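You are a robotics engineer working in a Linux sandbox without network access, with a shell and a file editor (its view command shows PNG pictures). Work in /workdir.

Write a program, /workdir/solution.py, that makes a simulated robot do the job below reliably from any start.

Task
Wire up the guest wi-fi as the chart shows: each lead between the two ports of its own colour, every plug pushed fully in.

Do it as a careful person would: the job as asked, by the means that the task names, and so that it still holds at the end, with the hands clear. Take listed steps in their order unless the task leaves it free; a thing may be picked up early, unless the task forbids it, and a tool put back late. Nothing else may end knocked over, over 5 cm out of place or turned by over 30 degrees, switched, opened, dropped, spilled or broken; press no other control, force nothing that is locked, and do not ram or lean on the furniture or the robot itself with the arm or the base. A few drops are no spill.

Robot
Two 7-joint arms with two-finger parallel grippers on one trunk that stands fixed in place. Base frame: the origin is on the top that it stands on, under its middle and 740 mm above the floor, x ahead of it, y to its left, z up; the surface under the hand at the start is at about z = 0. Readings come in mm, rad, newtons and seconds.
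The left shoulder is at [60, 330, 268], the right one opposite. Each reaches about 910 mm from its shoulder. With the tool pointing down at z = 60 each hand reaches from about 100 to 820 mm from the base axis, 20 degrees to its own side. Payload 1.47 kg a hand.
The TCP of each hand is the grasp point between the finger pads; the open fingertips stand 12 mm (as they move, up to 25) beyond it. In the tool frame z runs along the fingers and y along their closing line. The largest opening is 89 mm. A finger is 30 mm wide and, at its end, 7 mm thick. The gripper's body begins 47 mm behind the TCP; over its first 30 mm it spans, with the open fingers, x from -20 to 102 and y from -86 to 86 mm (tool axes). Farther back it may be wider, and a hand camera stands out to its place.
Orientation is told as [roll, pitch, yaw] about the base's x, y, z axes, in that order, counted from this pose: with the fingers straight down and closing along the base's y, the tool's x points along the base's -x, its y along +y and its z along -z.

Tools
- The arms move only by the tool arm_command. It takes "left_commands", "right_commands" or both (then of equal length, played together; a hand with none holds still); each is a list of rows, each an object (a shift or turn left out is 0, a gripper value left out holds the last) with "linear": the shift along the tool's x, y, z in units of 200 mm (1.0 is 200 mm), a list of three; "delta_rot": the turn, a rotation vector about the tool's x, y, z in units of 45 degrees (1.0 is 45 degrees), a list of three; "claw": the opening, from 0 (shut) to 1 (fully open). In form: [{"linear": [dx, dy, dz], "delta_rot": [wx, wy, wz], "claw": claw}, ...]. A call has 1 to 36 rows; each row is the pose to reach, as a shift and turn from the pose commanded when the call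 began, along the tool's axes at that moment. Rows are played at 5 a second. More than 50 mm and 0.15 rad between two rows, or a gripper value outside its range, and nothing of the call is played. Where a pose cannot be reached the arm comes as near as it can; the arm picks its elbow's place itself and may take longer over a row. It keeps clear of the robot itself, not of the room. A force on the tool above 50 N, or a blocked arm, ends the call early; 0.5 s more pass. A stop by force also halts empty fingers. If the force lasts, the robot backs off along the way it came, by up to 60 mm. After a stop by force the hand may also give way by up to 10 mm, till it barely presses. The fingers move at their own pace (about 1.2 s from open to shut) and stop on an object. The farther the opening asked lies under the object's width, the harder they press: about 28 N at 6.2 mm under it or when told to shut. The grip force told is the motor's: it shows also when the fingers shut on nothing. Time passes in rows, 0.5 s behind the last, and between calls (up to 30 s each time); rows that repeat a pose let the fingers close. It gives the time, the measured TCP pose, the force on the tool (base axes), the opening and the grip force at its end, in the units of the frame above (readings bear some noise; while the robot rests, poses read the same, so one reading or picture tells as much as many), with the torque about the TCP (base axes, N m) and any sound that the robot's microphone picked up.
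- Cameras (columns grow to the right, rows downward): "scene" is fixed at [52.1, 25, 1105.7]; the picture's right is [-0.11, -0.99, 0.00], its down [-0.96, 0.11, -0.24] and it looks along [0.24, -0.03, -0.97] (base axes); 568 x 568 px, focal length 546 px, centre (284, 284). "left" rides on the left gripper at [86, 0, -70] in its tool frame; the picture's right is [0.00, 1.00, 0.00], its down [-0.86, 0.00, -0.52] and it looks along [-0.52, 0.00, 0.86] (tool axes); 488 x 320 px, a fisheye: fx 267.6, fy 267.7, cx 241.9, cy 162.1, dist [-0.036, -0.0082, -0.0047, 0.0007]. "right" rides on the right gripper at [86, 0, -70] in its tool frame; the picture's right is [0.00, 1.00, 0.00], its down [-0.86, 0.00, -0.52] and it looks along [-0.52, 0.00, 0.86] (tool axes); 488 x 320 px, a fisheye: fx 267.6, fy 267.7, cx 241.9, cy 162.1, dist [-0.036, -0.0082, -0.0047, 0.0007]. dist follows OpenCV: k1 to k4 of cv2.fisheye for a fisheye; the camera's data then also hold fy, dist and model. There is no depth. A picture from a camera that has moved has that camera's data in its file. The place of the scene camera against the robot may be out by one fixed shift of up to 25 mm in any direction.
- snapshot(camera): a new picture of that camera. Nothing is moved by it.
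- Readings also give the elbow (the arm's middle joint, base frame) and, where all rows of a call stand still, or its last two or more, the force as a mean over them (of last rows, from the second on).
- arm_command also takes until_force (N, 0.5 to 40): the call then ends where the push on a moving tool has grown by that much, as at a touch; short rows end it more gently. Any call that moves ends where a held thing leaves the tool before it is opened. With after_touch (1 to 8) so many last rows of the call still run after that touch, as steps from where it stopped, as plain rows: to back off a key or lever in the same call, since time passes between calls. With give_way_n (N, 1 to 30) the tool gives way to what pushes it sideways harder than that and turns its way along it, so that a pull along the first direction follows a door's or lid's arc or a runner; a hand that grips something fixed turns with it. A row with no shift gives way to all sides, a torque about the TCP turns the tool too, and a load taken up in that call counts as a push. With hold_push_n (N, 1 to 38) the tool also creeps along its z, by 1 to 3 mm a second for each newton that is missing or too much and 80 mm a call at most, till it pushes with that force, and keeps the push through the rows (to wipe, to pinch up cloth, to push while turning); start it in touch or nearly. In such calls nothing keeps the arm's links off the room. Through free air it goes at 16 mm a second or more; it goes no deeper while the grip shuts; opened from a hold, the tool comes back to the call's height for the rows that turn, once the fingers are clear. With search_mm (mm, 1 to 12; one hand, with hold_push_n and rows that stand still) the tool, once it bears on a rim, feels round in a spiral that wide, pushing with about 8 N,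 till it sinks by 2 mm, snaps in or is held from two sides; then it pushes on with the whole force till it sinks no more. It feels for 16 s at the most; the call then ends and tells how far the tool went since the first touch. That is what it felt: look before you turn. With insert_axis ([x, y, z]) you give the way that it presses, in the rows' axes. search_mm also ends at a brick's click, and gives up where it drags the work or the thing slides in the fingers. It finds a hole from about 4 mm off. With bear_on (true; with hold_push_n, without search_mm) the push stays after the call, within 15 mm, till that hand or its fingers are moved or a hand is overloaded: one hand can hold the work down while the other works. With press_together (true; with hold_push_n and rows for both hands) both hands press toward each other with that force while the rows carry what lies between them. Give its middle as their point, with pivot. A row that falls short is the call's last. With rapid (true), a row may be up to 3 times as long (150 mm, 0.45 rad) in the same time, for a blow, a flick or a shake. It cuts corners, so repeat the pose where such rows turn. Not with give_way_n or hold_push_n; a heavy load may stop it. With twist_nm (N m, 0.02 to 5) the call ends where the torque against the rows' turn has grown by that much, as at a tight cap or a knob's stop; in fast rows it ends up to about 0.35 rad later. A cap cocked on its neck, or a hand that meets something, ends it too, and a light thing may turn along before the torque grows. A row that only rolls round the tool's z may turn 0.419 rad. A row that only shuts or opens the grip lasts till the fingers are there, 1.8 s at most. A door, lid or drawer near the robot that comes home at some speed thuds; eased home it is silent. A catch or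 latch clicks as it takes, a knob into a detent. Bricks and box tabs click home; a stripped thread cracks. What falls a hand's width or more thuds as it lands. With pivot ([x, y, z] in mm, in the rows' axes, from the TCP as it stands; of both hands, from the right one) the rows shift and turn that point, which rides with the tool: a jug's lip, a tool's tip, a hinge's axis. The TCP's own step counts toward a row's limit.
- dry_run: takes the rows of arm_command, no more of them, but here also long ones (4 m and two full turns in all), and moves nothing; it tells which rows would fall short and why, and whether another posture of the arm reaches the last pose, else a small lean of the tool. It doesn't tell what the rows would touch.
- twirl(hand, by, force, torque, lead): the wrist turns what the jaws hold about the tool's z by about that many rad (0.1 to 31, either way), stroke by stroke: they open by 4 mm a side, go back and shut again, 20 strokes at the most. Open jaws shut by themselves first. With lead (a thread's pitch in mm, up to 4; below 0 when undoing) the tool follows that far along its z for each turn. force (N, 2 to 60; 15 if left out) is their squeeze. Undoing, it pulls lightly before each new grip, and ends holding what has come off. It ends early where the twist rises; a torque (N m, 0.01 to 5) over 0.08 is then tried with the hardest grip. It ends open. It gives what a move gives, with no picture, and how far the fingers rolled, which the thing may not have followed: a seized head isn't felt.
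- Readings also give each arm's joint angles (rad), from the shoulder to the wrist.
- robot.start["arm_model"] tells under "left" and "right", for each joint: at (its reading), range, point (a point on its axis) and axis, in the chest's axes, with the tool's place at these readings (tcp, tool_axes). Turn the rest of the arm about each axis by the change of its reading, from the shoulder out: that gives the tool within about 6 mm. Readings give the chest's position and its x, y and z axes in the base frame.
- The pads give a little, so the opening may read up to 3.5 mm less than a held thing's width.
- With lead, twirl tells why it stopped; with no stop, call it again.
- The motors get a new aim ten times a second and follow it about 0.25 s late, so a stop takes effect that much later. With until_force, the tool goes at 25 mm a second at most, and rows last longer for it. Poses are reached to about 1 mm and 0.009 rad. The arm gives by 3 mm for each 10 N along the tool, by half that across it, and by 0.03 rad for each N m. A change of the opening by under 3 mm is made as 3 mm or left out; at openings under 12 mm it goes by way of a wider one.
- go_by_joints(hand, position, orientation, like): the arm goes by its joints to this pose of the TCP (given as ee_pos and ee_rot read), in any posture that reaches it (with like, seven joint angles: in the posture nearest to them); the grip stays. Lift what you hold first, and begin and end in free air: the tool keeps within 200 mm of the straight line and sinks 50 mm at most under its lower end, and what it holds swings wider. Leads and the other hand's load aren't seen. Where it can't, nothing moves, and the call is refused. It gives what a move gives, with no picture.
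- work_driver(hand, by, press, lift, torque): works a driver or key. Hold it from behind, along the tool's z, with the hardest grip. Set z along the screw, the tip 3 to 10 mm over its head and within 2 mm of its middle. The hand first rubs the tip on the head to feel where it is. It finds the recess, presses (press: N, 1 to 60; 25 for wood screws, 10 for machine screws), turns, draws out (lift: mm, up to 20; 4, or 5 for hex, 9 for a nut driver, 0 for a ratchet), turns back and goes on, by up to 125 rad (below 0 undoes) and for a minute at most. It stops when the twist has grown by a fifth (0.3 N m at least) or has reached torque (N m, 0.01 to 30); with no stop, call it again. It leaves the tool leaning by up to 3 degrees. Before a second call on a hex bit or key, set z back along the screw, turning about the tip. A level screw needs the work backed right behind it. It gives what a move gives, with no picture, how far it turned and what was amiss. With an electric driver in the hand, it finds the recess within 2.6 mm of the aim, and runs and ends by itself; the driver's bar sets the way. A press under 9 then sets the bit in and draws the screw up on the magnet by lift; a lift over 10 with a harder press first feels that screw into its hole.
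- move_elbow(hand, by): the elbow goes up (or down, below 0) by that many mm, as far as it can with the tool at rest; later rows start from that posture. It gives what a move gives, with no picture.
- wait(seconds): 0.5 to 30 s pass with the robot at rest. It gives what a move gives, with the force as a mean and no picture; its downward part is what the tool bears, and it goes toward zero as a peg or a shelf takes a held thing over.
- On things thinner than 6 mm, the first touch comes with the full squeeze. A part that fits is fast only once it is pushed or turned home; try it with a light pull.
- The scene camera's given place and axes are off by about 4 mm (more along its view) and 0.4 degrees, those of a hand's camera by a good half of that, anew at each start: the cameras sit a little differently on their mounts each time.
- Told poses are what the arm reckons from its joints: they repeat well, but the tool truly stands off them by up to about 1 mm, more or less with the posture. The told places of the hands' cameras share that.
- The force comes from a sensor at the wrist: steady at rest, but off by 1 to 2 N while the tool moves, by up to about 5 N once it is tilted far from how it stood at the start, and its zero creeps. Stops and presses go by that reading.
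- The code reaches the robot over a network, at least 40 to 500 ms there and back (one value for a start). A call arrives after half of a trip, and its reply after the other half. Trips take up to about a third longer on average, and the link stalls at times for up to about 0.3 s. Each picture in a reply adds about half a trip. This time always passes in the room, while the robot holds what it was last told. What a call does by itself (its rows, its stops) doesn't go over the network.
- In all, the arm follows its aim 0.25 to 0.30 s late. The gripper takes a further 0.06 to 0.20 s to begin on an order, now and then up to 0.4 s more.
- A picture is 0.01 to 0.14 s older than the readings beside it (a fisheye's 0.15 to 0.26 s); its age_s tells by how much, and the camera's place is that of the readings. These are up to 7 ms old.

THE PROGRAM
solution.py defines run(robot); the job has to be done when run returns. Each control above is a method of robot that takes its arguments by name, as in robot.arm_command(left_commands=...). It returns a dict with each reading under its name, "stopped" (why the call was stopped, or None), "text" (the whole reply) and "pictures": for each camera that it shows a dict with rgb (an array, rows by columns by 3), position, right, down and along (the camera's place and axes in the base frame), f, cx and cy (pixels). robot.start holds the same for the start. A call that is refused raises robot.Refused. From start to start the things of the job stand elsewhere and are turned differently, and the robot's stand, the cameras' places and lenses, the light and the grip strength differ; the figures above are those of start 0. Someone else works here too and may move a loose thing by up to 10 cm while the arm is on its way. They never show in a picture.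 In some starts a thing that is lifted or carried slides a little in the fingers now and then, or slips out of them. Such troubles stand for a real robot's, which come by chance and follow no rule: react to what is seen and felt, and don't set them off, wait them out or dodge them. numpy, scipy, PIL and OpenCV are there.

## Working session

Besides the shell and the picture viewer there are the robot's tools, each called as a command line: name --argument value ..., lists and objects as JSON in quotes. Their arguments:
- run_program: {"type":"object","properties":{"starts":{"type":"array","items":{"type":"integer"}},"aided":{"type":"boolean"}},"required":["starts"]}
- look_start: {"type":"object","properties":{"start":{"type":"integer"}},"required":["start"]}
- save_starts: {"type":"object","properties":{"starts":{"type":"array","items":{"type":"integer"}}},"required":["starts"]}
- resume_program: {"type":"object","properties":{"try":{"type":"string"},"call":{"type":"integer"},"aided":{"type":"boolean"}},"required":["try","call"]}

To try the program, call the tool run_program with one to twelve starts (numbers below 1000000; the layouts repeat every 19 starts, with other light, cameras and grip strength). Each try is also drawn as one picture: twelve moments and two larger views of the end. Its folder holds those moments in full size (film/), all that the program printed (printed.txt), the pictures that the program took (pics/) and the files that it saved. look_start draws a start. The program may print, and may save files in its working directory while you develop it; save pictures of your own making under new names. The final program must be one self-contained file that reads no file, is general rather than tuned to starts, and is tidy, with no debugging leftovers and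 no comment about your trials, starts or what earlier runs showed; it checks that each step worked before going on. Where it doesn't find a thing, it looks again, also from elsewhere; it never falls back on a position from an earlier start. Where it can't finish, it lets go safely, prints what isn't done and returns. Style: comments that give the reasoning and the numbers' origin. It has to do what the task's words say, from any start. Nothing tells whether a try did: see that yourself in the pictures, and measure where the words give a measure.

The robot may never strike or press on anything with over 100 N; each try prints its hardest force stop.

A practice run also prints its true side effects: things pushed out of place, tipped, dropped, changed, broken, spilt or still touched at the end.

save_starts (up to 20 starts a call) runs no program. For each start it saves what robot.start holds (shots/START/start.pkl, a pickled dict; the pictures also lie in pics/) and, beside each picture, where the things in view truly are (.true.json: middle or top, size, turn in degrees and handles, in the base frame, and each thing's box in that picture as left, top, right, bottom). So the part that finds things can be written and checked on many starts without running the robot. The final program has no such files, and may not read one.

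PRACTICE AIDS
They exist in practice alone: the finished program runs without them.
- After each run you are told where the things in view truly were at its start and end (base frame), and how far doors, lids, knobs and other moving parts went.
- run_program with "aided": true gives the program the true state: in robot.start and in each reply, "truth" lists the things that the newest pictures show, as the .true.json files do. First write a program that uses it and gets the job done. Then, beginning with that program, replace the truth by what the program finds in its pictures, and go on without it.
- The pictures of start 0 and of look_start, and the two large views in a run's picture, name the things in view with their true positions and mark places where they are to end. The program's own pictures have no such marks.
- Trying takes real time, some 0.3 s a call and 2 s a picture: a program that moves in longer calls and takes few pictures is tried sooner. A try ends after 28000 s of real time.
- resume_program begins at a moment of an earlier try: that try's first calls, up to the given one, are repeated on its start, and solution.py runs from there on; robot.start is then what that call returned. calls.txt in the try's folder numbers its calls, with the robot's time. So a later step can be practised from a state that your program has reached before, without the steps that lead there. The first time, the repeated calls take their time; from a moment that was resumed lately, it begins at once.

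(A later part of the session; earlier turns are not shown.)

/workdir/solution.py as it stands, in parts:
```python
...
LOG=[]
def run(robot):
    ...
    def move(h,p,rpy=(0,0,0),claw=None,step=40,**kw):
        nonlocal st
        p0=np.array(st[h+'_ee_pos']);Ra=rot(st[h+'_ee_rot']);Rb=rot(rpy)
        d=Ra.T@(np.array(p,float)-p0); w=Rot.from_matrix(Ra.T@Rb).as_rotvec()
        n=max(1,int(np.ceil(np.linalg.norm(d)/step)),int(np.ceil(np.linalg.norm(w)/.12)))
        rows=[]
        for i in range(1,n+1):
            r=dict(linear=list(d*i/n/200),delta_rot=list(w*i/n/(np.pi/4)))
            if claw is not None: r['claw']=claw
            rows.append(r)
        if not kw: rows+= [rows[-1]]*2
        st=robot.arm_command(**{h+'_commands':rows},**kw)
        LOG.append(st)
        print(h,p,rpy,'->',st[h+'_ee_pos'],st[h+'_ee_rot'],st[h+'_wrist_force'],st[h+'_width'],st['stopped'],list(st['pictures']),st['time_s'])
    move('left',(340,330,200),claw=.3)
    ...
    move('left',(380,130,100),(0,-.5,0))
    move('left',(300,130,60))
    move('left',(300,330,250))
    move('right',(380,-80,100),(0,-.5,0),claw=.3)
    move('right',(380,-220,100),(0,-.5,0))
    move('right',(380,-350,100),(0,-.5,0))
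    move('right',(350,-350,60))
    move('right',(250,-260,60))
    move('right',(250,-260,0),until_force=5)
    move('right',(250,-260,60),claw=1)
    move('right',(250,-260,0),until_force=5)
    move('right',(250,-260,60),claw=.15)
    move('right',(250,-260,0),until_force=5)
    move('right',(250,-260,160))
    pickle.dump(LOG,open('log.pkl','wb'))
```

run_program --starts '[0]' --aided true

```text
start 0: the program ran to its end; ended at 39 s after 19 calls; force stops 0; side effects: none; picture: runs/002_start0/film.png
truly, at the start (base frame, mm): green lead middle [206.0, 345.0, 3.0]; green plug middle [282.0, 431.0, 7.0], turned -73.0 degrees; green plug middle [318.0, 316.0, 7.0], turned -73.0 degrees; yellow lead middle [198.0, 171.0, 3.0]; yellow plug middle [281.0, 251.0, 7.0], turned -77.0 degrees; yellow plug middle [307.0, 133.0, 7.0], turned -77.0 degrees; blue lead middle [249.0, -83.0, 4.0]; blue plug middle [355.0, -17.0, 7.0], turned -92.0 degrees; blue plug middle [349.0, -157.0, 7.0], turned -92.0 degrees; red lead middle [238.0, -118.0, 3.0]; red plug middle [361.0, -55.0, 6.0], turned -97.0 degrees; red plug middle [333.0, -211.0, 6.0], turned -98.0 degrees; white lead middle [257.0, -410.0, 3.0]; white plug middle [364.0, -357.0, 5.0], turned -96.0 degrees; white plug middle [350.0, -486.0, 5.0], turned -96.0 degrees
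truly, at the end (base frame, mm): green lead middle [206.0, 345.0, 3.0]; green plug middle [282.0, 431.0, 7.0], turned -73.0 degrees; green plug middle [318.0, 316.0, 7.0], turned -73.0 degrees; yellow lead middle [198.0, 171.0, 3.0]; yellow plug middle [281.0, 251.0, 7.0], turned -77.0 degrees; yellow plug middle [307.0, 133.0, 7.0], turned -77.0 degrees; blue lead middle [249.0, -83.0, 4.0]; blue plug middle [355.0, -17.0, 7.0], turned -92.0 degrees; blue plug middle [349.0, -157.0, 7.0], turned -92.0 degrees; red lead middle [238.0, -118.0, 3.0]; red plug middle [361.0, -55.0, 6.0], turned -97.0 degrees; red plug middle [333.0, -211.0, 6.0], turned -98.0 degrees; white lead middle [257.0, -410.0, 3.0]; white plug middle [364.0, -357.0, 5.0], turned -96.0 degrees; white plug middle [350.0, -486.0, 5.0], turned -96.0 degrees
 -> [340.3, 329.9, 100.4] [0.002, -0.002, -0.002] [0.1, 0.1, 0.1] 27.3 None [] 3.9
left (380, 330, 100) (0, 0, 0) -> [380.8, 330.5, 99.7] [0.0, -0.002, -0.002] [0.0, 0.1, -0.2] 27.3 None [] 5.2
left (360, 330, 60) (0, 0, 0) -> [359.3, 329.5, 59.8] [0.0, 0.0, 0.007] [0.2, 0.1, -0.2] 27.3 None [] 6.7
left (360, 330, 100) (0, -0.5, 0) -> [360.3, 330.0, 100.0] [-0.003, -0.498, 0.004] [0.0, 0.3, 0.3] 27.3 None [] 8.7
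left (380, 130, 100) (0, -0.5, 0) -> [378.6, 130.0, 99.9] [-0.002, -0.503, -0.004] [-0.3, 0.4, 0.5] 27.3 None [] 11.2
left (300, 130, 60) (0, 0, 0) -> [300.3, 129.9, 60.5] [0.002, 0.005, -0.002] [0.2, 0.1, -0.1] 27.3 None [] 13.2
left (300, 330, 250) (0, 0, 0) -> [298.8, 330.8, 249.9] [-0.005, -0.004, -0.002] [0.0, 0.0, -0.3] 27.3 None [] 15.7
right (380, -80, 100) (0, -0.5, 0) -> [379.9, -80.4, 100.1] [0.002, -0.496, -0.005] [0.5, -0.5, 0.4] 26.7 None [] 18.4
right (380, -220, 100) (0, -0.5, 0) -> [380.2, -219.5, 100.3] [0.0, -0.505, 0.0] [0.5, -0.4, 0.1] 26.7 None [] 20.2
right (380, -350, 100) (0, -0.5, 0) -> [380.4, -350.9, 99.7] [0.003, -0.497, 0.002] [0.4, -0.4, 0.2] 26.7 None [] 22.1
right (350, -350, 60) (0, 0, 0) -> [350.7, -349.2, 60.9] [-0.007, -0.002, 0.004] [0.0, 0.0, 0.2] 26.7 None [] 24.2
right (250, -260, 60) (0, 0, 0) -> [250.1, -259.9, 59.7] [0.002, -0.004, -0.003] [-0.1, -0.1, -0.1] 26.7 None [] 26.1
right (250, -260, 0) (0, 0, 0) -> [250.2, -259.6, 25.0] [0.002, 0.001, -0.003] [-0.6, 0.3, 1.3] 26.7 stopped in row 2 (right hand): the force on the tool changed by as much as was asked; the commanded pose now lies on the row's line, as far along as the tool got [] 28.5
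right (250, -260, 60) (0, 0, 0) -> [250.0, -260.5, 59.9] [0.0, -0.002, 0.002] [-0.1, 0.3, 0.1] 88.7 None [] 29.8
right (250, -260, 0) (0, 0, 0) -> [250.1, -260.3, 12.3] [0.0, -0.002, 0.0] [0.1, -0.1, 0.5] 88.7 stopped in row 2 (right hand): the force on the tool changed by as much as was asked; the commanded pose now lies on the row's line, as far along as the tool got [] 32.8
right (250, -260, 60) (0, 0, 0) -> [249.8, -260.0, 60.0] [-0.002, 0.0, 0.002] [0.1, 0.2, 0.0] 13.6 None [] 34.3
right (250, -260, 0) (0, 0, 0) -> [250.4, -259.6, 25.3] [-0.002, 0.002, 0.002] [-0.2, -0.1, 0.9] 13.6 stopped in row 2 (right hand): the force on the tool changed by as much as was asked; the commanded pose now lies on the row's line, as far along as the tool got [] 36.7
right (250, -260, 160) (0, 0, 0) -> [249.7, -260.3, 159.9] [0.003, 0.004, 0.002] [0.0, 0.4, -0.1] 13.6 None [] 38.6
```

```bash
cd /workdir; head -30 runs/002_start0/printed.txt; ls runs/002_start0 runs/002_start0/*/; cat runs/002_start0/calls.txt | cut -c1-200|head; python3 - <<'EOF'
s=open('solution.py').read()
s=s.replace("        LOG.append(st)\n","        if p[2]>20: LOG.append(robot.snapshot(camera=h))\n")
s=s.replace("""    move('right',(250,-260,0),until_force=5)
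    move('right',(250,-260,60),claw=1)
    move('right',(250,-260,0),until_force=5)
    move('right',(250,-260,60),claw=.15)
    move('right',(250,-260,0),until_force=5)
    move('right',(250,-260,160))
""","""    move('right',(350,-357,60))
    move('right',(340,-486,60))
    move('right',(340,-157,60))
    move('right',(330,-211,60))
    move('right',(330,-211,250))
    print(LOG[-1]['text'], LOG[-1].keys())
""")
open('solution.py','w').write(s)
EOF
```

```text
left (340, 330, 200) (0, 0, 0) -> [339.5, 329.9, 200.1] [0.002, 0.002, -0.002] [0.1, -0.1, -0.1] 27.3 None [] 2.2
time_s: 2.2
left_ee_pos: [339.5, 329.9, 200.1]
left_ee_rot: [0.002, 0.002, -0.002]
left_wrist_force: [0.1, -0.1, -0.1]
left_mean force: [0.28, 0.28, -0.4]
left_torque: [0.02, 0.02, 0.01]
left_width: 27.3
left_finger_force: 0.1
left_joint angles: [0.831, -0.871, -0.71, 2.658, -0.55, 1.269, -2.635]
left_elbow: [-49.1, 500.0, 487.0]
right_ee_pos: [371.1, -124.8, 386.0]
right_ee_rot: [0.0, 0.0, 0.0]
right_wrist_force: [0.0, 0.0, 0.0]
right_mean force: [-0.01, -0.02, 0.0]
right_torque: [0.01, 0.01, 0.0]
right_width: 88.7
right_finger_force: 0.0
right_joint angles: [1.019, -0.363, -0.34, 1.925, -0.119, 1.56, -2.44]
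right_elbow: [44.9, -387.9, 560.0]
left joints allow a turn about the tool's z of: [1.047, -6.283]
chest position: [-0.1, -0.1, 267.8]
chest axes: [[1.0, 0.0, 0.0], [0.0, 1.0, 0.0], [0.0, 0.0, 1.0]]
['stopped', 'text', 'time_s', 'left_ee_pos', 'left_ee_rot', 'left_wrist_force', 'left_mean force', 'left_torque', 'left_width', 'left_finger_force', 'left_joint angles', 'left_elbow', 'right_ee_pos', 'right_ee_rot', 'right_wrist_force', 'right_mean force', 'right_torque', 'right_width', 'right_finger_force', 'right_joint angles', 'right_elbow', "left joints allow a turn about the tool's z of", 'chest position', 'chest axes', 'truth', 'pictures']
left (340, 330, 100) (0, 0, 0) -> [340.3, 329.9, 100.4] [0.002, -0.002, -0.002] [0.1, 0.1, 0.1] 27.3 None [] 3.9
left (380, 330, 100) (0, 0, 0) -> [380.8, 330.5, 99.7] [0.0, -0.002, -0.002] [0.0, 0.1, -0.2] 27.3 None [] 5.2
left (360, 330, 60) (0, 0, 0) -> [359.3, 329.5, 59.8] [0.0, 0.0, 0.007] [0.2, 0.1, -0.2] 27.3 None [] 6.7
left (360, 330, 100) (0, -0.5, 0) -> [360.3, 330.0, 100.0] [-0.003, -0.498, 0.004] [0.0, 0.3, 0.3] 27.3 None [] 8.7
left (380, 130, 100) (0, -0.5, 0) -> [378.6, 130.0, 99.9] [-0.002, -0.503, -0.004] [-0.3, 0.4, 0.5] 27.3 None [] 11.2
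left (300, 130, 60) (0, 0, 0) -> [300.3, 129.9, 60.5] [0.002, 0.005, -0.002] [0.2, 0.1, -0.1] 27.3 None [] 13.2
runs/002_start0:
calls.txt
film
film.png
log.pkl
pics
printed.txt
solution.py

runs/002_start0/film/:
00_0s.png
01_5s.png
02_5s.png
03_11s.png
04_18s.png
05_18s.png
06_24s.png
07_24s.png
08_30s.png
09_37s.png
10_37s.png
11_39s.png

runs/002_start0/pics/:
000_left.json
000_left.png
000_right.json
000_right.png
000_scene.json
000_scene.png
1 2.2 s arm_command
2 3.9 s arm_command
3 5.2 s arm_command
4 6.7 s arm_command
5 8.7 s arm_command
6 11.2 s arm_command
7 13.2 s arm_command
8 15.7 s arm_command
9 18.4 s arm_command
10 20.2 s arm_command
```

run_program --starts '[0]' --aided true

```text
start 0: the program ran to its end; ended at 40 s after 36 calls; force stops 0; side effects: none; picture: runs/003_start0/film.png
truly, at the start (base frame, mm): green lead middle [206.0, 345.0, 3.0]; green plug middle [282.0, 431.0, 7.0], turned -73.0 degrees; green plug middle [318.0, 316.0, 7.0], turned -73.0 degrees; yellow lead middle [198.0, 171.0, 3.0]; yellow plug middle [281.0, 251.0, 7.0], turned -77.0 degrees; yellow plug middle [307.0, 133.0, 7.0], turned -77.0 degrees; blue lead middle [249.0, -83.0, 4.0]; blue plug middle [355.0, -17.0, 7.0], turned -92.0 degrees; blue plug middle [349.0, -157.0, 7.0], turned -92.0 degrees; red lead middle [238.0, -118.0, 3.0]; red plug middle [361.0, -55.0, 6.0], turned -97.0 degrees; red plug middle [333.0, -211.0, 6.0], turned -98.0 degrees; white lead middle [257.0, -410.0, 3.0]; white plug middle [364.0, -357.0, 5.0], turned -96.0 degrees; white plug middle [350.0, -486.0, 5.0], turned -96.0 degrees
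truly, at the end (base frame, mm): green lead middle [206.0, 345.0, 3.0]; green plug middle [282.0, 431.0, 7.0], turned -73.0 degrees; green plug middle [318.0, 316.0, 7.0], turned -73.0 degrees; yellow lead middle [198.0, 171.0, 3.0]; yellow plug middle [281.0, 251.0, 7.0], turned -77.0 degrees; yellow plug middle [307.0, 133.0, 7.0], turned -77.0 degrees; blue lead middle [249.0, -83.0, 4.0]; blue plug middle [355.0, -17.0, 7.0], turned -92.0 degrees; blue plug middle [349.0, -157.0, 7.0], turned -92.0 degrees; red lead middle [238.0, -118.0, 3.0]; red plug middle [361.0, -55.0, 6.0], turned -97.0 degrees; red plug middle [333.0, -211.0, 6.0], turned -98.0 degrees; white lead middle [257.0, -410.0, 3.0]; white plug middle [364.0, -357.0, 5.0], turned -96.0 degrees; white plug middle [350.0, -486.0, 5.0], turned -96.0 degrees
], [0.0, 1.0, 0.0], [0.0, 0.0, 1.0]]
['stopped', 'text', 'time_s', 'left_ee_pos', 'left_ee_rot', 'left_wrist_force', 'left_mean force', 'left_torque', 'left_width', 'left_finger_force', 'left_joint angles', 'left_elbow', 'right_ee_pos', 'right_ee_rot', 'right_wrist_force', 'right_mean force', 'right_torque', 'right_width', 'right_finger_force', 'right_joint angles', 'right_elbow', "left joints allow a turn about the tool's z of", 'chest position', 'chest axes', 'truth', 'pictures']
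left (340, 330, 100) (0, 0, 0) -> [340.7, 330.5, 100.2] [0.0, -0.002, 0.0] [0.1, -0.1, -0.1] 27.3 None [] 4.1
left (380, 330, 100) (0, 0, 0) -> [380.3, 330.8, 100.0] [0.0, -0.002, 0.0] [-0.3, 0.1, -0.1] 27.3 None [] 5.6
left (360, 330, 60) (0, 0, 0) -> [359.1, 329.1, 60.1] [-0.002, -0.002, 0.0] [0.1, 0.0, 0.0] 27.3 None [] 7.2
left (360, 330, 100) (0, -0.5, 0) -> [361.0, 330.1, 99.8] [0.005, -0.496, -0.002] [0.0, 0.2, 0.2] 27.3 None [] 9.5
left (380, 130, 100) (0, -0.5, 0) -> [379.4, 129.9, 100.5] [-0.002, -0.501, 0.005] [-0.1, 0.4, 0.5] 27.3 None [] 12.0
left (300, 130, 60) (0, 0, 0) -> [300.4, 129.9, 60.1] [0.0, 0.003, -0.003] [0.0, 0.1, -0.1] 27.3 None [] 14.3
left (300, 330, 250) (0, 0, 0) -> [299.6, 330.6, 250.2] [0.0, 0.002, -0.003] [-0.1, 0.0, -0.2] 27.3 None [] 16.9
right (380, -80, 100) (0, -0.5, 0) -> [380.1, -80.4, 99.6] [0.0, -0.503, -0.002] [0.6, -0.4, 0.4] 26.7 None [] 19.8
right (380, -220, 100) (0, -0.5, 0) -> [379.7, -219.8, 100.3] [0.002, -0.496, -0.001] [0.4, -0.6, 0.2] 26.7 None [] 21.9
right (380, -350, 100) (0, -0.5, 0) -> [380.1, -350.1, 100.2] [0.002, -0.503, 0.002] [0.4, -0.5, 0.2] 26.7 None [] 23.9
right (350, -350, 60) (0, 0, 0) -> [350.5, -350.3, 60.3] [0.0, -0.002, 0.001] [-0.2, 0.1, 0.1] 26.7 None [] 26.2
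right (250, -260, 60) (0, 0, 0) -> [250.2, -259.5, 59.9] [-0.005, 0.005, 0.002] [-0.2, 0.2, -0.2] 26.7 None [] 28.3
right (350, -357, 60) (0, 0, 0) -> [349.8, -357.9, 59.6] [-0.001, -0.002, -0.003] [0.0, 0.2, 0.0] 26.7 None [] 30.4
right (340, -486, 60) (0, 0, 0) -> [339.6, -485.4, 60.4] [0.0, -0.002, -0.003] [0.1, 0.1, 0.0] 26.7 None [] 32.4
right (340, -157, 60) (0, 0, 0) -> [339.3, -156.3, 60.2] [0.002, 0.0, 0.005] [-0.1, 0.0, 0.0] 26.7 None [] 35.5
right (330, -211, 60) (0, 0, 0) -> [329.5, -211.5, 60.3] [0.002, -0.002, -0.002] [-0.1, 0.2, 0.4] 26.7 None [] 37.2
right (330, -211, 250) (0, 0, 0) -> [331.0, -211.0, 249.6] [-0.003, 0.005, -0.004] [0.1, 0.2, -0.2] 26.7 None [] 39.4
taken dict_keys(['stopped', 'text', 'taken', 'truth', 'pictures'])
```

```bash
cd /workdir; ls runs/003_start0/pics | grep png | tr '\n' ' '; cat > mont.py <<'EOF'
import sys,cv2,numpy as np,os
def mont(files,out,cols=3,scale=1,flip=True):
    ims=[]
    for f in files:
        im=cv2.imread(f) if isinstance(f,str) else f
        if flip and im.shape[0]!=im.shape[1]: im=im[::-1,::-1]
        im=cv2.resize(im,None,fx=scale,fy=scale,interpolation=cv2.INTER_CUBIC)
        if isinstance(f,str): cv2.putText(im,os.path.basename(f),(5,15),0,.5,(0,255,255),1)
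        ims.append(im)
    h=max(i.shape[0] for i in ims);w=max(i.shape[1] for i in ims)
    rows=(len(ims)+cols-1)//cols
    W=np.zeros((rows*h,cols*w,3),np.uint8)
    for k,i in enumerate(ims): W[k//cols*h:k//cols*h+i.shape[0],k%cols*w:k%cols*w+i.shape[1]]=i
    cv2.imwrite(out,W)
if __name__=='__main__':
    mont(sys.argv[4:],sys.argv[1],int(sys.argv[2]),float(sys.argv[3]))
EOF
python3 mont.py view/a.png 4 1 $(ls runs/003_start0/pics/*.png | grep -v 000_ | head -16)
```

```text
000_left.png 000_right.png 000_scene.png 002_left.png 004_left.png 007_left.png 009_left.png 011_left.png 014_left.png 016_left.png 018_left.png 021_right.png 023_right.png 026_right.png 028_right.png 030_right.png 033_right.png 035_right.png 038_right.png 040_right.png 042_right.png 
```

View /workdir/view/a.png

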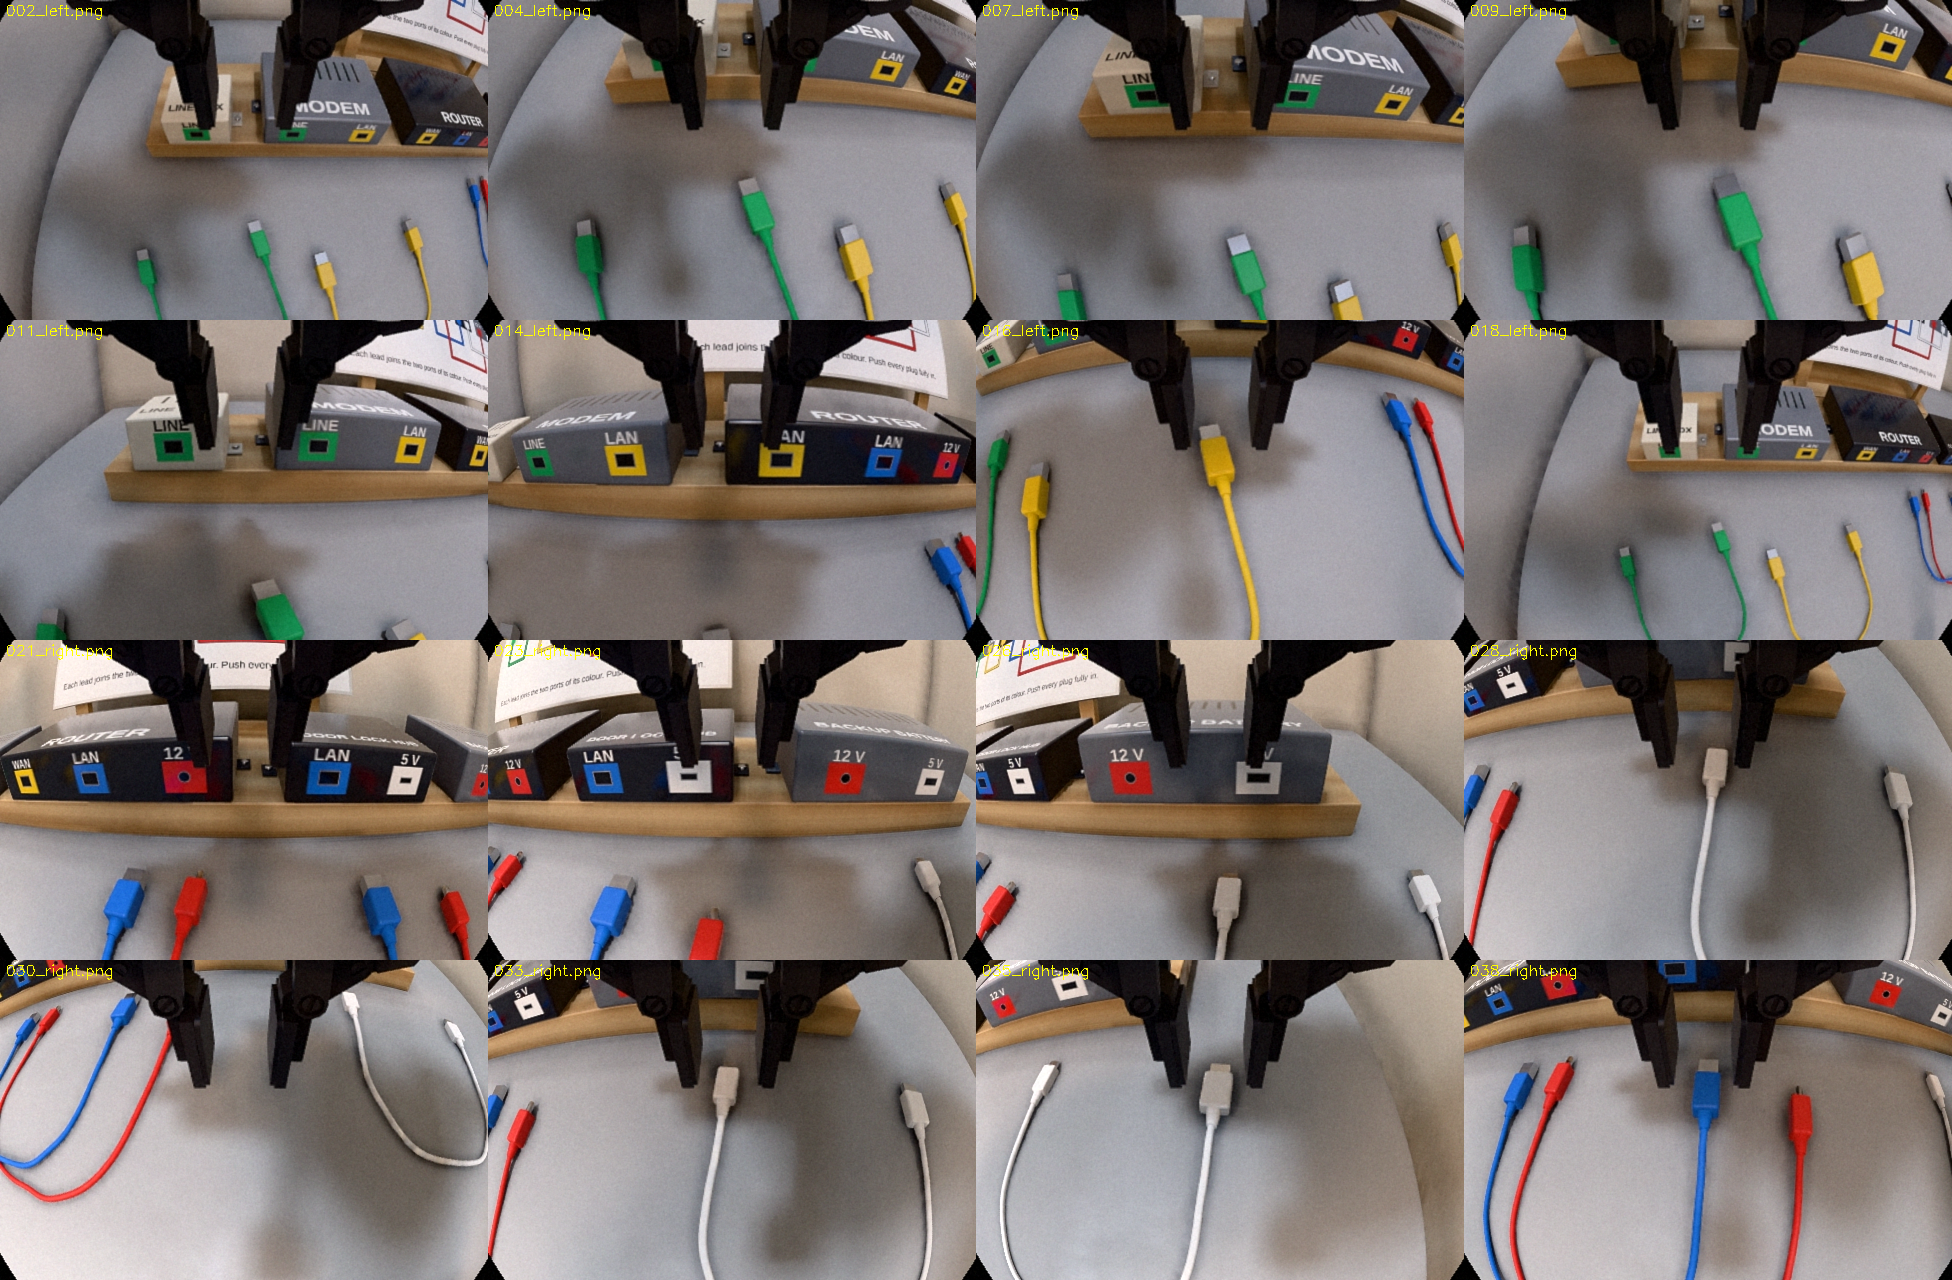

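```bash
cd /workdir; python3 - <<'EOF'
import cv2,numpy as np
from mont import mont
def crop(n,x,y,w=110,h=80):
    im=cv2.imread(f'runs/003_start0/pics/{n}.png')[::-1,::-1]
    x=min(max(x-w//2,0),488-w);y=min(max(y-h//2,0),320-h)
    c=im[y:y+h,x:x+w].astype(np.float32)/255
    return (c**.75*255).astype(np.uint8)
L=[crop('014_left',140,140),crop('021_right',184,135),crop('023_right',200,135),crop('026_right',282,135),
crop('009_left',272,210),crop('016_left',240,140),crop('007_left',370,290),crop('007_left',270,265),
crop('033_right',240,130),crop('035_right',240,130),crop('038_right',240,130),crop('038_right',336,155),
crop('021_right',125,260),crop('021_right',190,260),crop('021_right',380,260),crop('026_right',250,260)]
mont(L,'view/a.png',4,4,flip=False)
EOF
```

```text
(no output)
```

View /workdir/view/a.png

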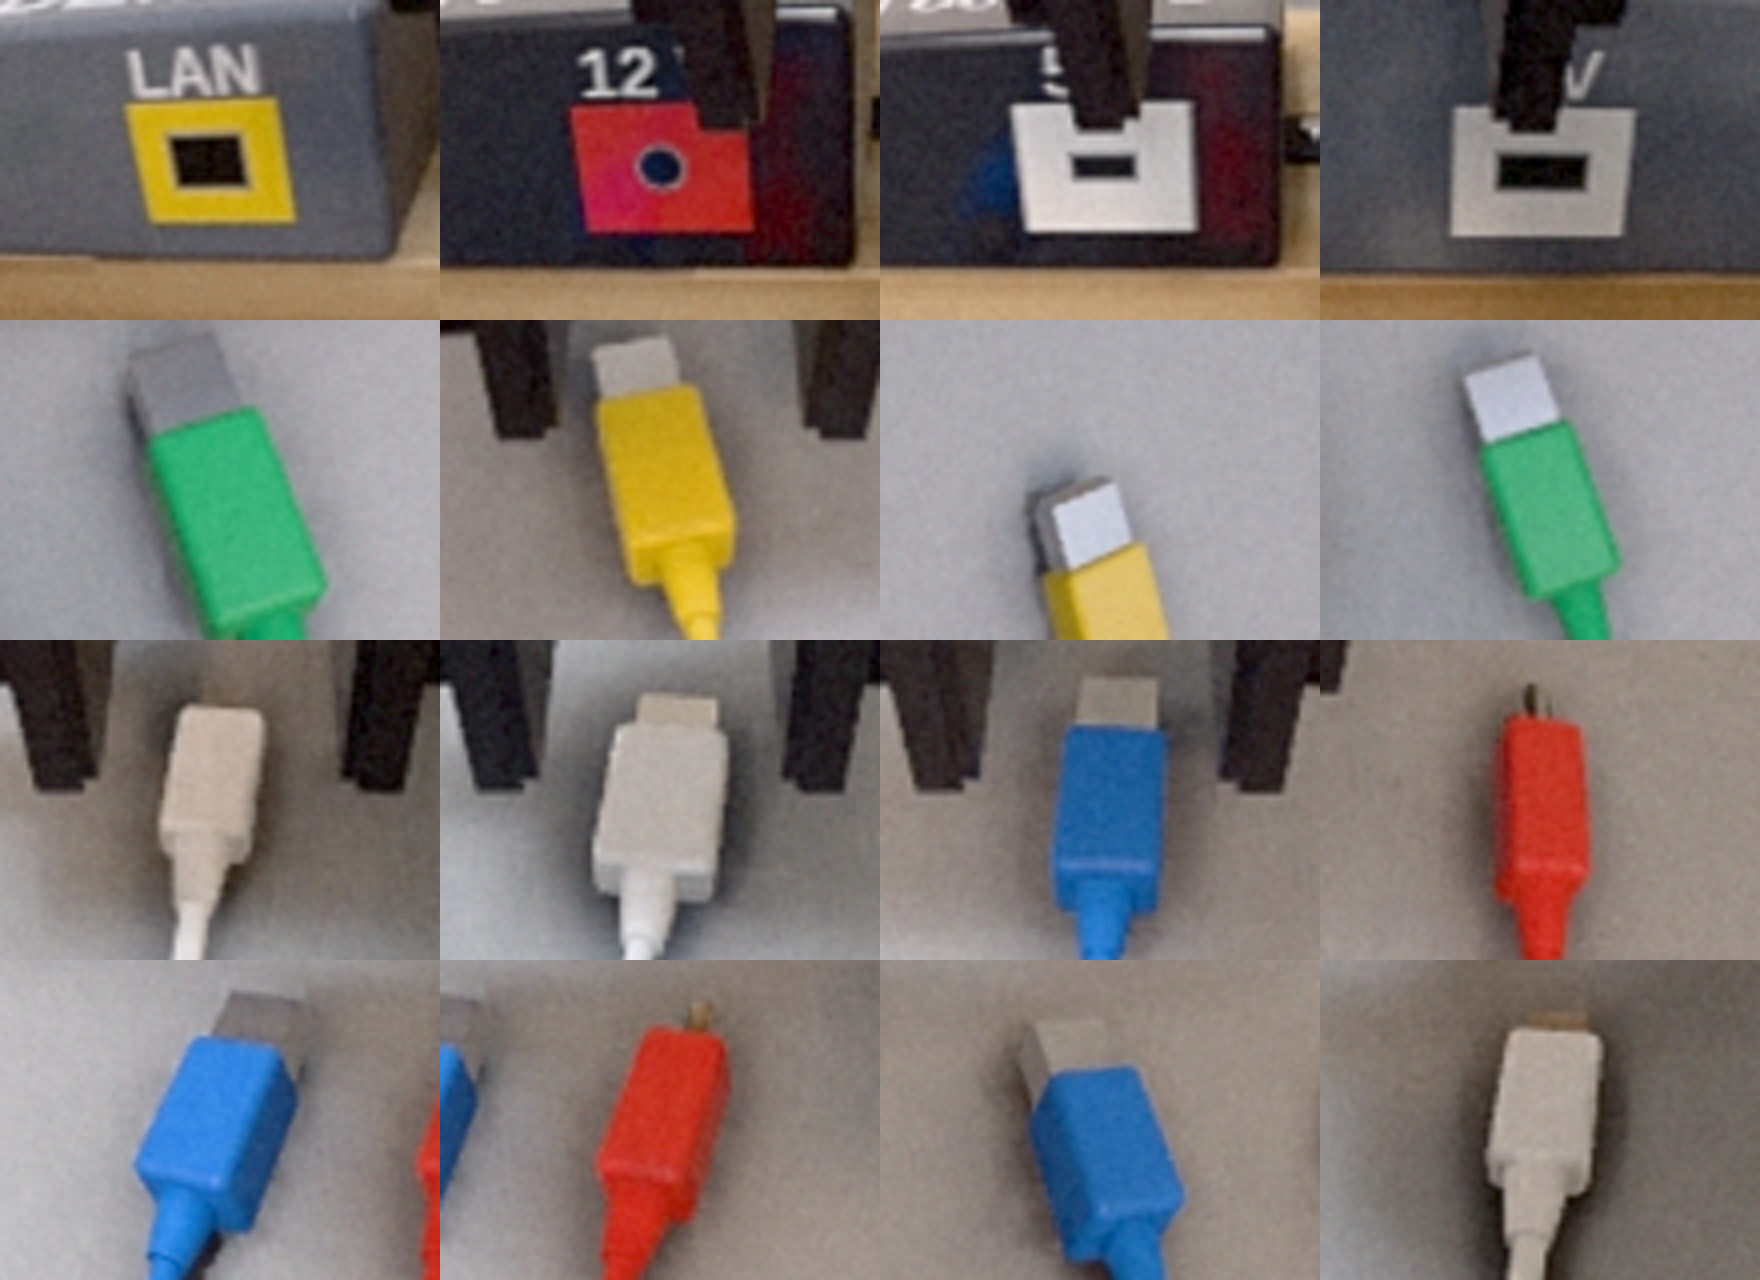

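```bash
cd /workdir; cat > g.py <<'EOF'
import numpy as np,cv2,json
def load(p):
    c=json.load(open(p+'.json'))
    for k in ('position','right','down','along','dist'):
        if k in c: c[k]=np.array(c[k])
    c['rgb']=cv2.imread(p+'.png')[:,:,::-1].copy()
    return c
def axes(c):
    R=np.stack([c['right'],c['down'],c['along']],1);u,_,v=np.linalg.svd(R);return u@v
def proj(c,P):
    q=(np.asarray(P,float)-c['position'])@axes(c)
    if 'dist' not in c: return np.stack([c['f']*q[...,0]/q[...,2]+c['cx'],c['f']*q[...,1]/q[...,2]+c['cy']],-1)
    r=np.hypot(q[...,0],q[...,1])+1e-9;t=np.arctan2(r,q[...,2]);k=c['dist'];t2=t*t
    td=t*(1+t2*(k[0]+t2*(k[1]+t2*(k[2]+t2*k[3]))))
    return np.stack([c['f']*td*q[...,0]/r+c['cx'],c['fy']*td*q[...,1]/r+c['cy']],-1)
def ray(c,uv):
    uv=np.asarray(uv,float);x=(uv[...,0]-c['cx'])/c['f'];y=(uv[...,1]-c['cy'])/c.get('fy',c['f'])
    if 'dist' not in c: d=np.stack([x,y,np.ones_like(x)],-1)
    else:
        td=np.hypot(x,y)+1e-9;t=td.copy();k=c['dist']
        for _ in range(10):
            t2=t*t;t=td/(1+t2*(k[0]+t2*(k[1]+t2*(k[2]+t2*k[3]))))
        d=np.stack([np.sin(t)*x/td,np.sin(t)*y/td,np.cos(t)],-1)
    d=d@axes(c).T
    return d/np.linalg.norm(d,axis=-1,keepdims=True)
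def tri(obs):
    A=0;b=0
    for c,uv in obs:
        d=ray(c,uv);M=np.eye(3)-np.outer(d,d);A=A+M;b=b+M@c['position']
    return np.linalg.solve(A,b)
def ortho(c,o,u,v,nu,nv,s):
    U,V=np.meshgrid(np.arange(nu)*s,np.arange(nv)*s)
    P=np.array(o,float)+U[...,None]*np.array(u,float)+V[...,None]*np.array(v,float)
    m=proj(c,P).astype(np.float32)
    return cv2.remap(c['rgb'],m[...,0],m[...,1],cv2.INTER_CUBIC)
EOF
python3 - <<'EOF'
from g import *
D='runs/003_start0/pics/'
def f(n,x,y): return load(D+n),np.array([487-x,319-y])
for name,o in dict(
 g1=[f('002_left',200,134),f('007_left',171,96),f('011_left',174,127)],
 g2=[f('002_left',292,134),f('007_left',323,96),f('011_left',318,127),f('014_left',51,143)],
 y1=[f('002_left',362,134),f('011_left',411,130),f('014_left',137,140)],
 y2=[f('002_left',428,138),f('014_left',293,140),f('011_left',481,135)],
 r1=[f('021_right',184,136),f('023_right',29,141)],
 b2=[f('021_right',329,137),f('023_right',114,138)],
 w1=[f('021_right',405,140),f('023_right',201,136),f('026_right',43,141)],
 r2=[f('023_right',357,138),f('026_right',154,138)],
 w2=[f('023_right',443,142),f('026_right',282,138)],
 ).items():
    p=tri(o);print(name,p.round(1),[ (proj(c,p)-uv).round(1) for c,uv in o])
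EOF
```

```text
g1 [414.4 377.9  49.4] [array([ 1.6, -0.6]), array([-1.8,  0.5]), array([-0.7,  0.4])]
g2 [416.1 280.4  47.9] [array([-0.8,  0.1]), array([0.7, 0.6]), array([0.2, 0.1]), array([ 0.4, -0.8])]
y1 [416.9 200.5  48.4] [array([-0.1, -0.3]), array([0.4, 0.8]), array([-0.2, -0.5])]
y2 [414.5 101.3  49.1] [array([-0.2, -0.1]), array([ 0.1, -0.6]), array([0.2, 0.4])]
r1 [415.6 -43.4  51.2] [array([0. , 0.6]), array([-0. , -0.4])]
b2 [ 416.1 -133.    50.3] [array([0. , 0.4]), array([-0. , -0.4])]
w1 [ 416.2 -192.8   50.1] [array([-0.3,  1.3]), array([ 0.7, -0.5]), array([-0.3, -0.7])]
r2 [ 416.6 -292.9   49.6] [array([-0. ,  0.4]), array([ 0. , -0.4])]
w2 [ 415.1 -372.7   49.5] [array([-0. ,  0.5]), array([ 0. , -0.7])]
```

```bash
cd /workdir; python3 - <<'EOF'
from g import *
from mont import mont
D='runs/003_start0/pics/'
L=[]
for n,y in [('011_left',378),('011_left',280),('014_left',200),('014_left',101),('021_right',30),('021_right',-43),('021_right',-133),('023_right',-193),('026_right',-293),('026_right',-373)]:
    im=ortho(load(D+n),(416,y+25,85),(0,-1,0),(0,0,-1),350,490,1/7)[:,:,::-1].copy()
    for k in range(0,71,5):
        cv2.line(im,(0,k*7),(10 if k%10!=5 else 20,k*7),(255,255,0),1); cv2.line(im,(k*7,0),(k*7,10),(255,255,0),1)
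    L.append(im)
mont(L,'view/a.png',5,1,flip=False)
EOF
```

```text
(no output)
```

View /workdir/view/a.png

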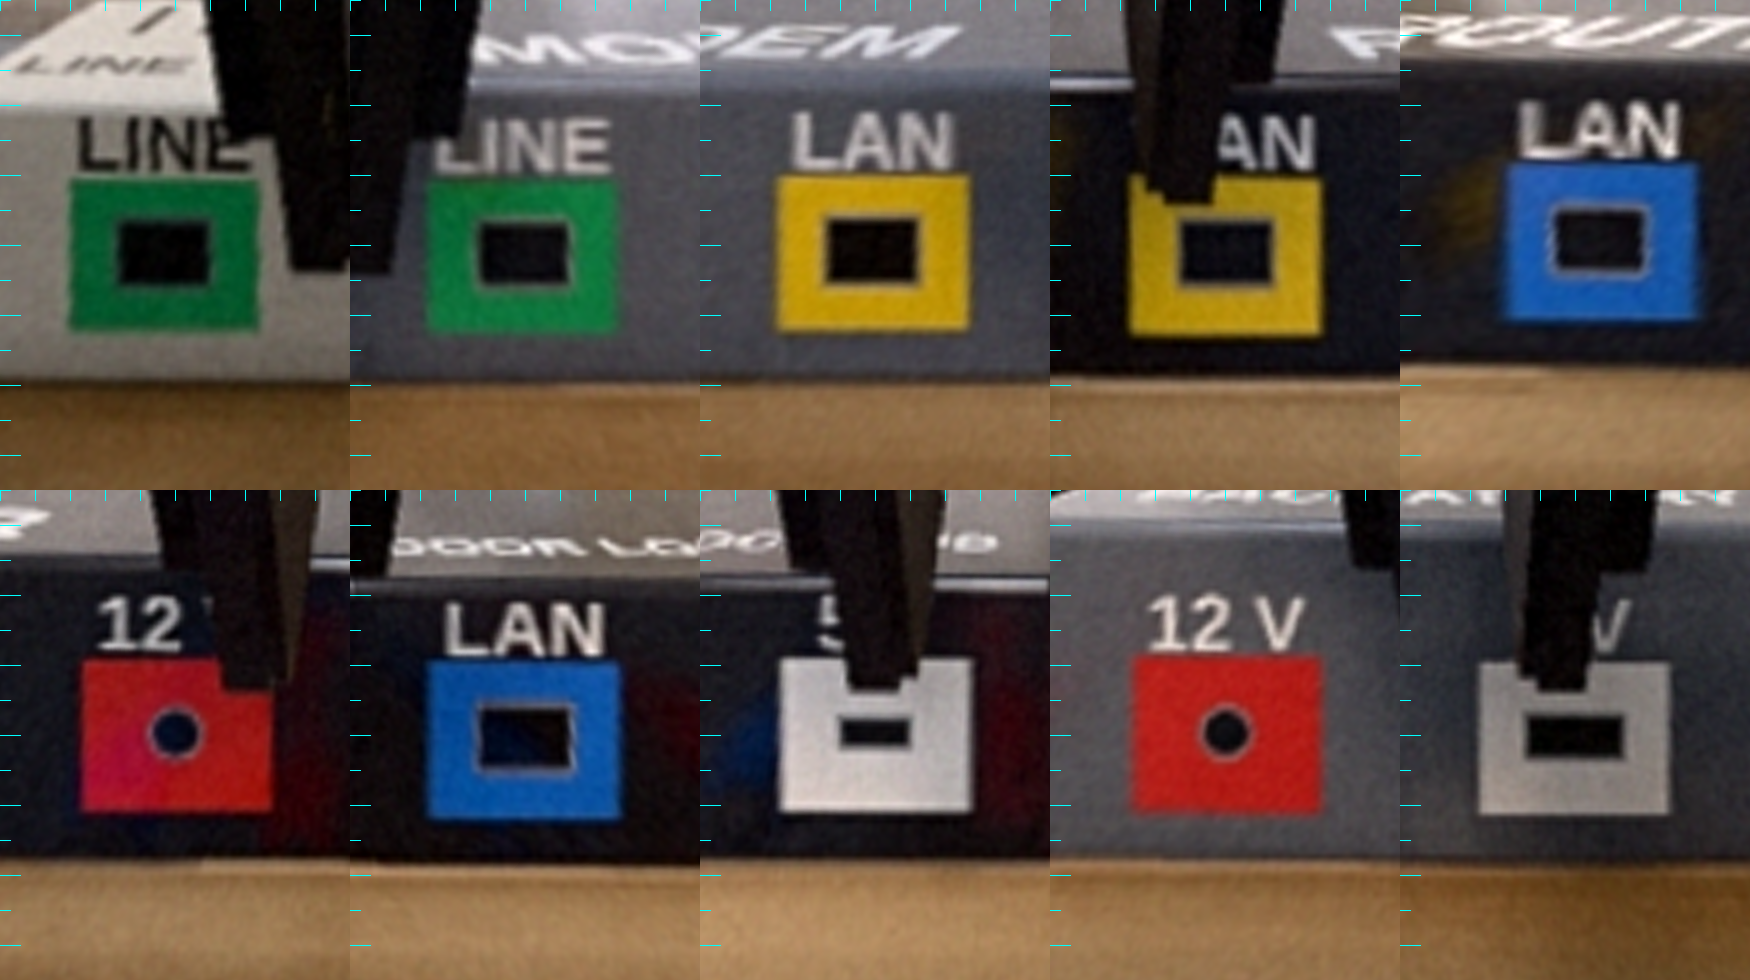

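```bash
cd /workdir; python3 - <<'EOF'
from g import *
from mont import mont
D='runs/003_start0/pics/'
L=[]
for n,x,y,yaw,h in [('007_left',318,316,17,13),('009_left',318,316,17,13),('016_left',307,133,13,13),('038_right',349,-157,-2,13),('038_right',333,-211,-8,12),('023_right',349,-157,-2,13),('028_right',364,-357,-6,9),('026_right',364,-357,-6,9),('035_right',350,-486,-6,10),('026_right',350,-486,-6,10)]:
    a=np.radians(yaw);f=np.array([np.cos(a),np.sin(a),0]);l=np.array([-f[1],f[0],0])
    im=ortho(load(D+n),np.array([x,y,h])+25*f+15*l,-l,-f,300,700,.1)[:,:,::-1].copy()
    for k in range(0,71,5):
        cv2.line(im,(0,k*10),(10 if k!=25 else 40,k*10),(255,255,0),1); cv2.line(im,(k*10,0),(k*10,10),(255,255,0),1)
    L.append(im)
mont(L,'view/a.png',5,1,flip=False)
EOF
```

```text
(no output)
```

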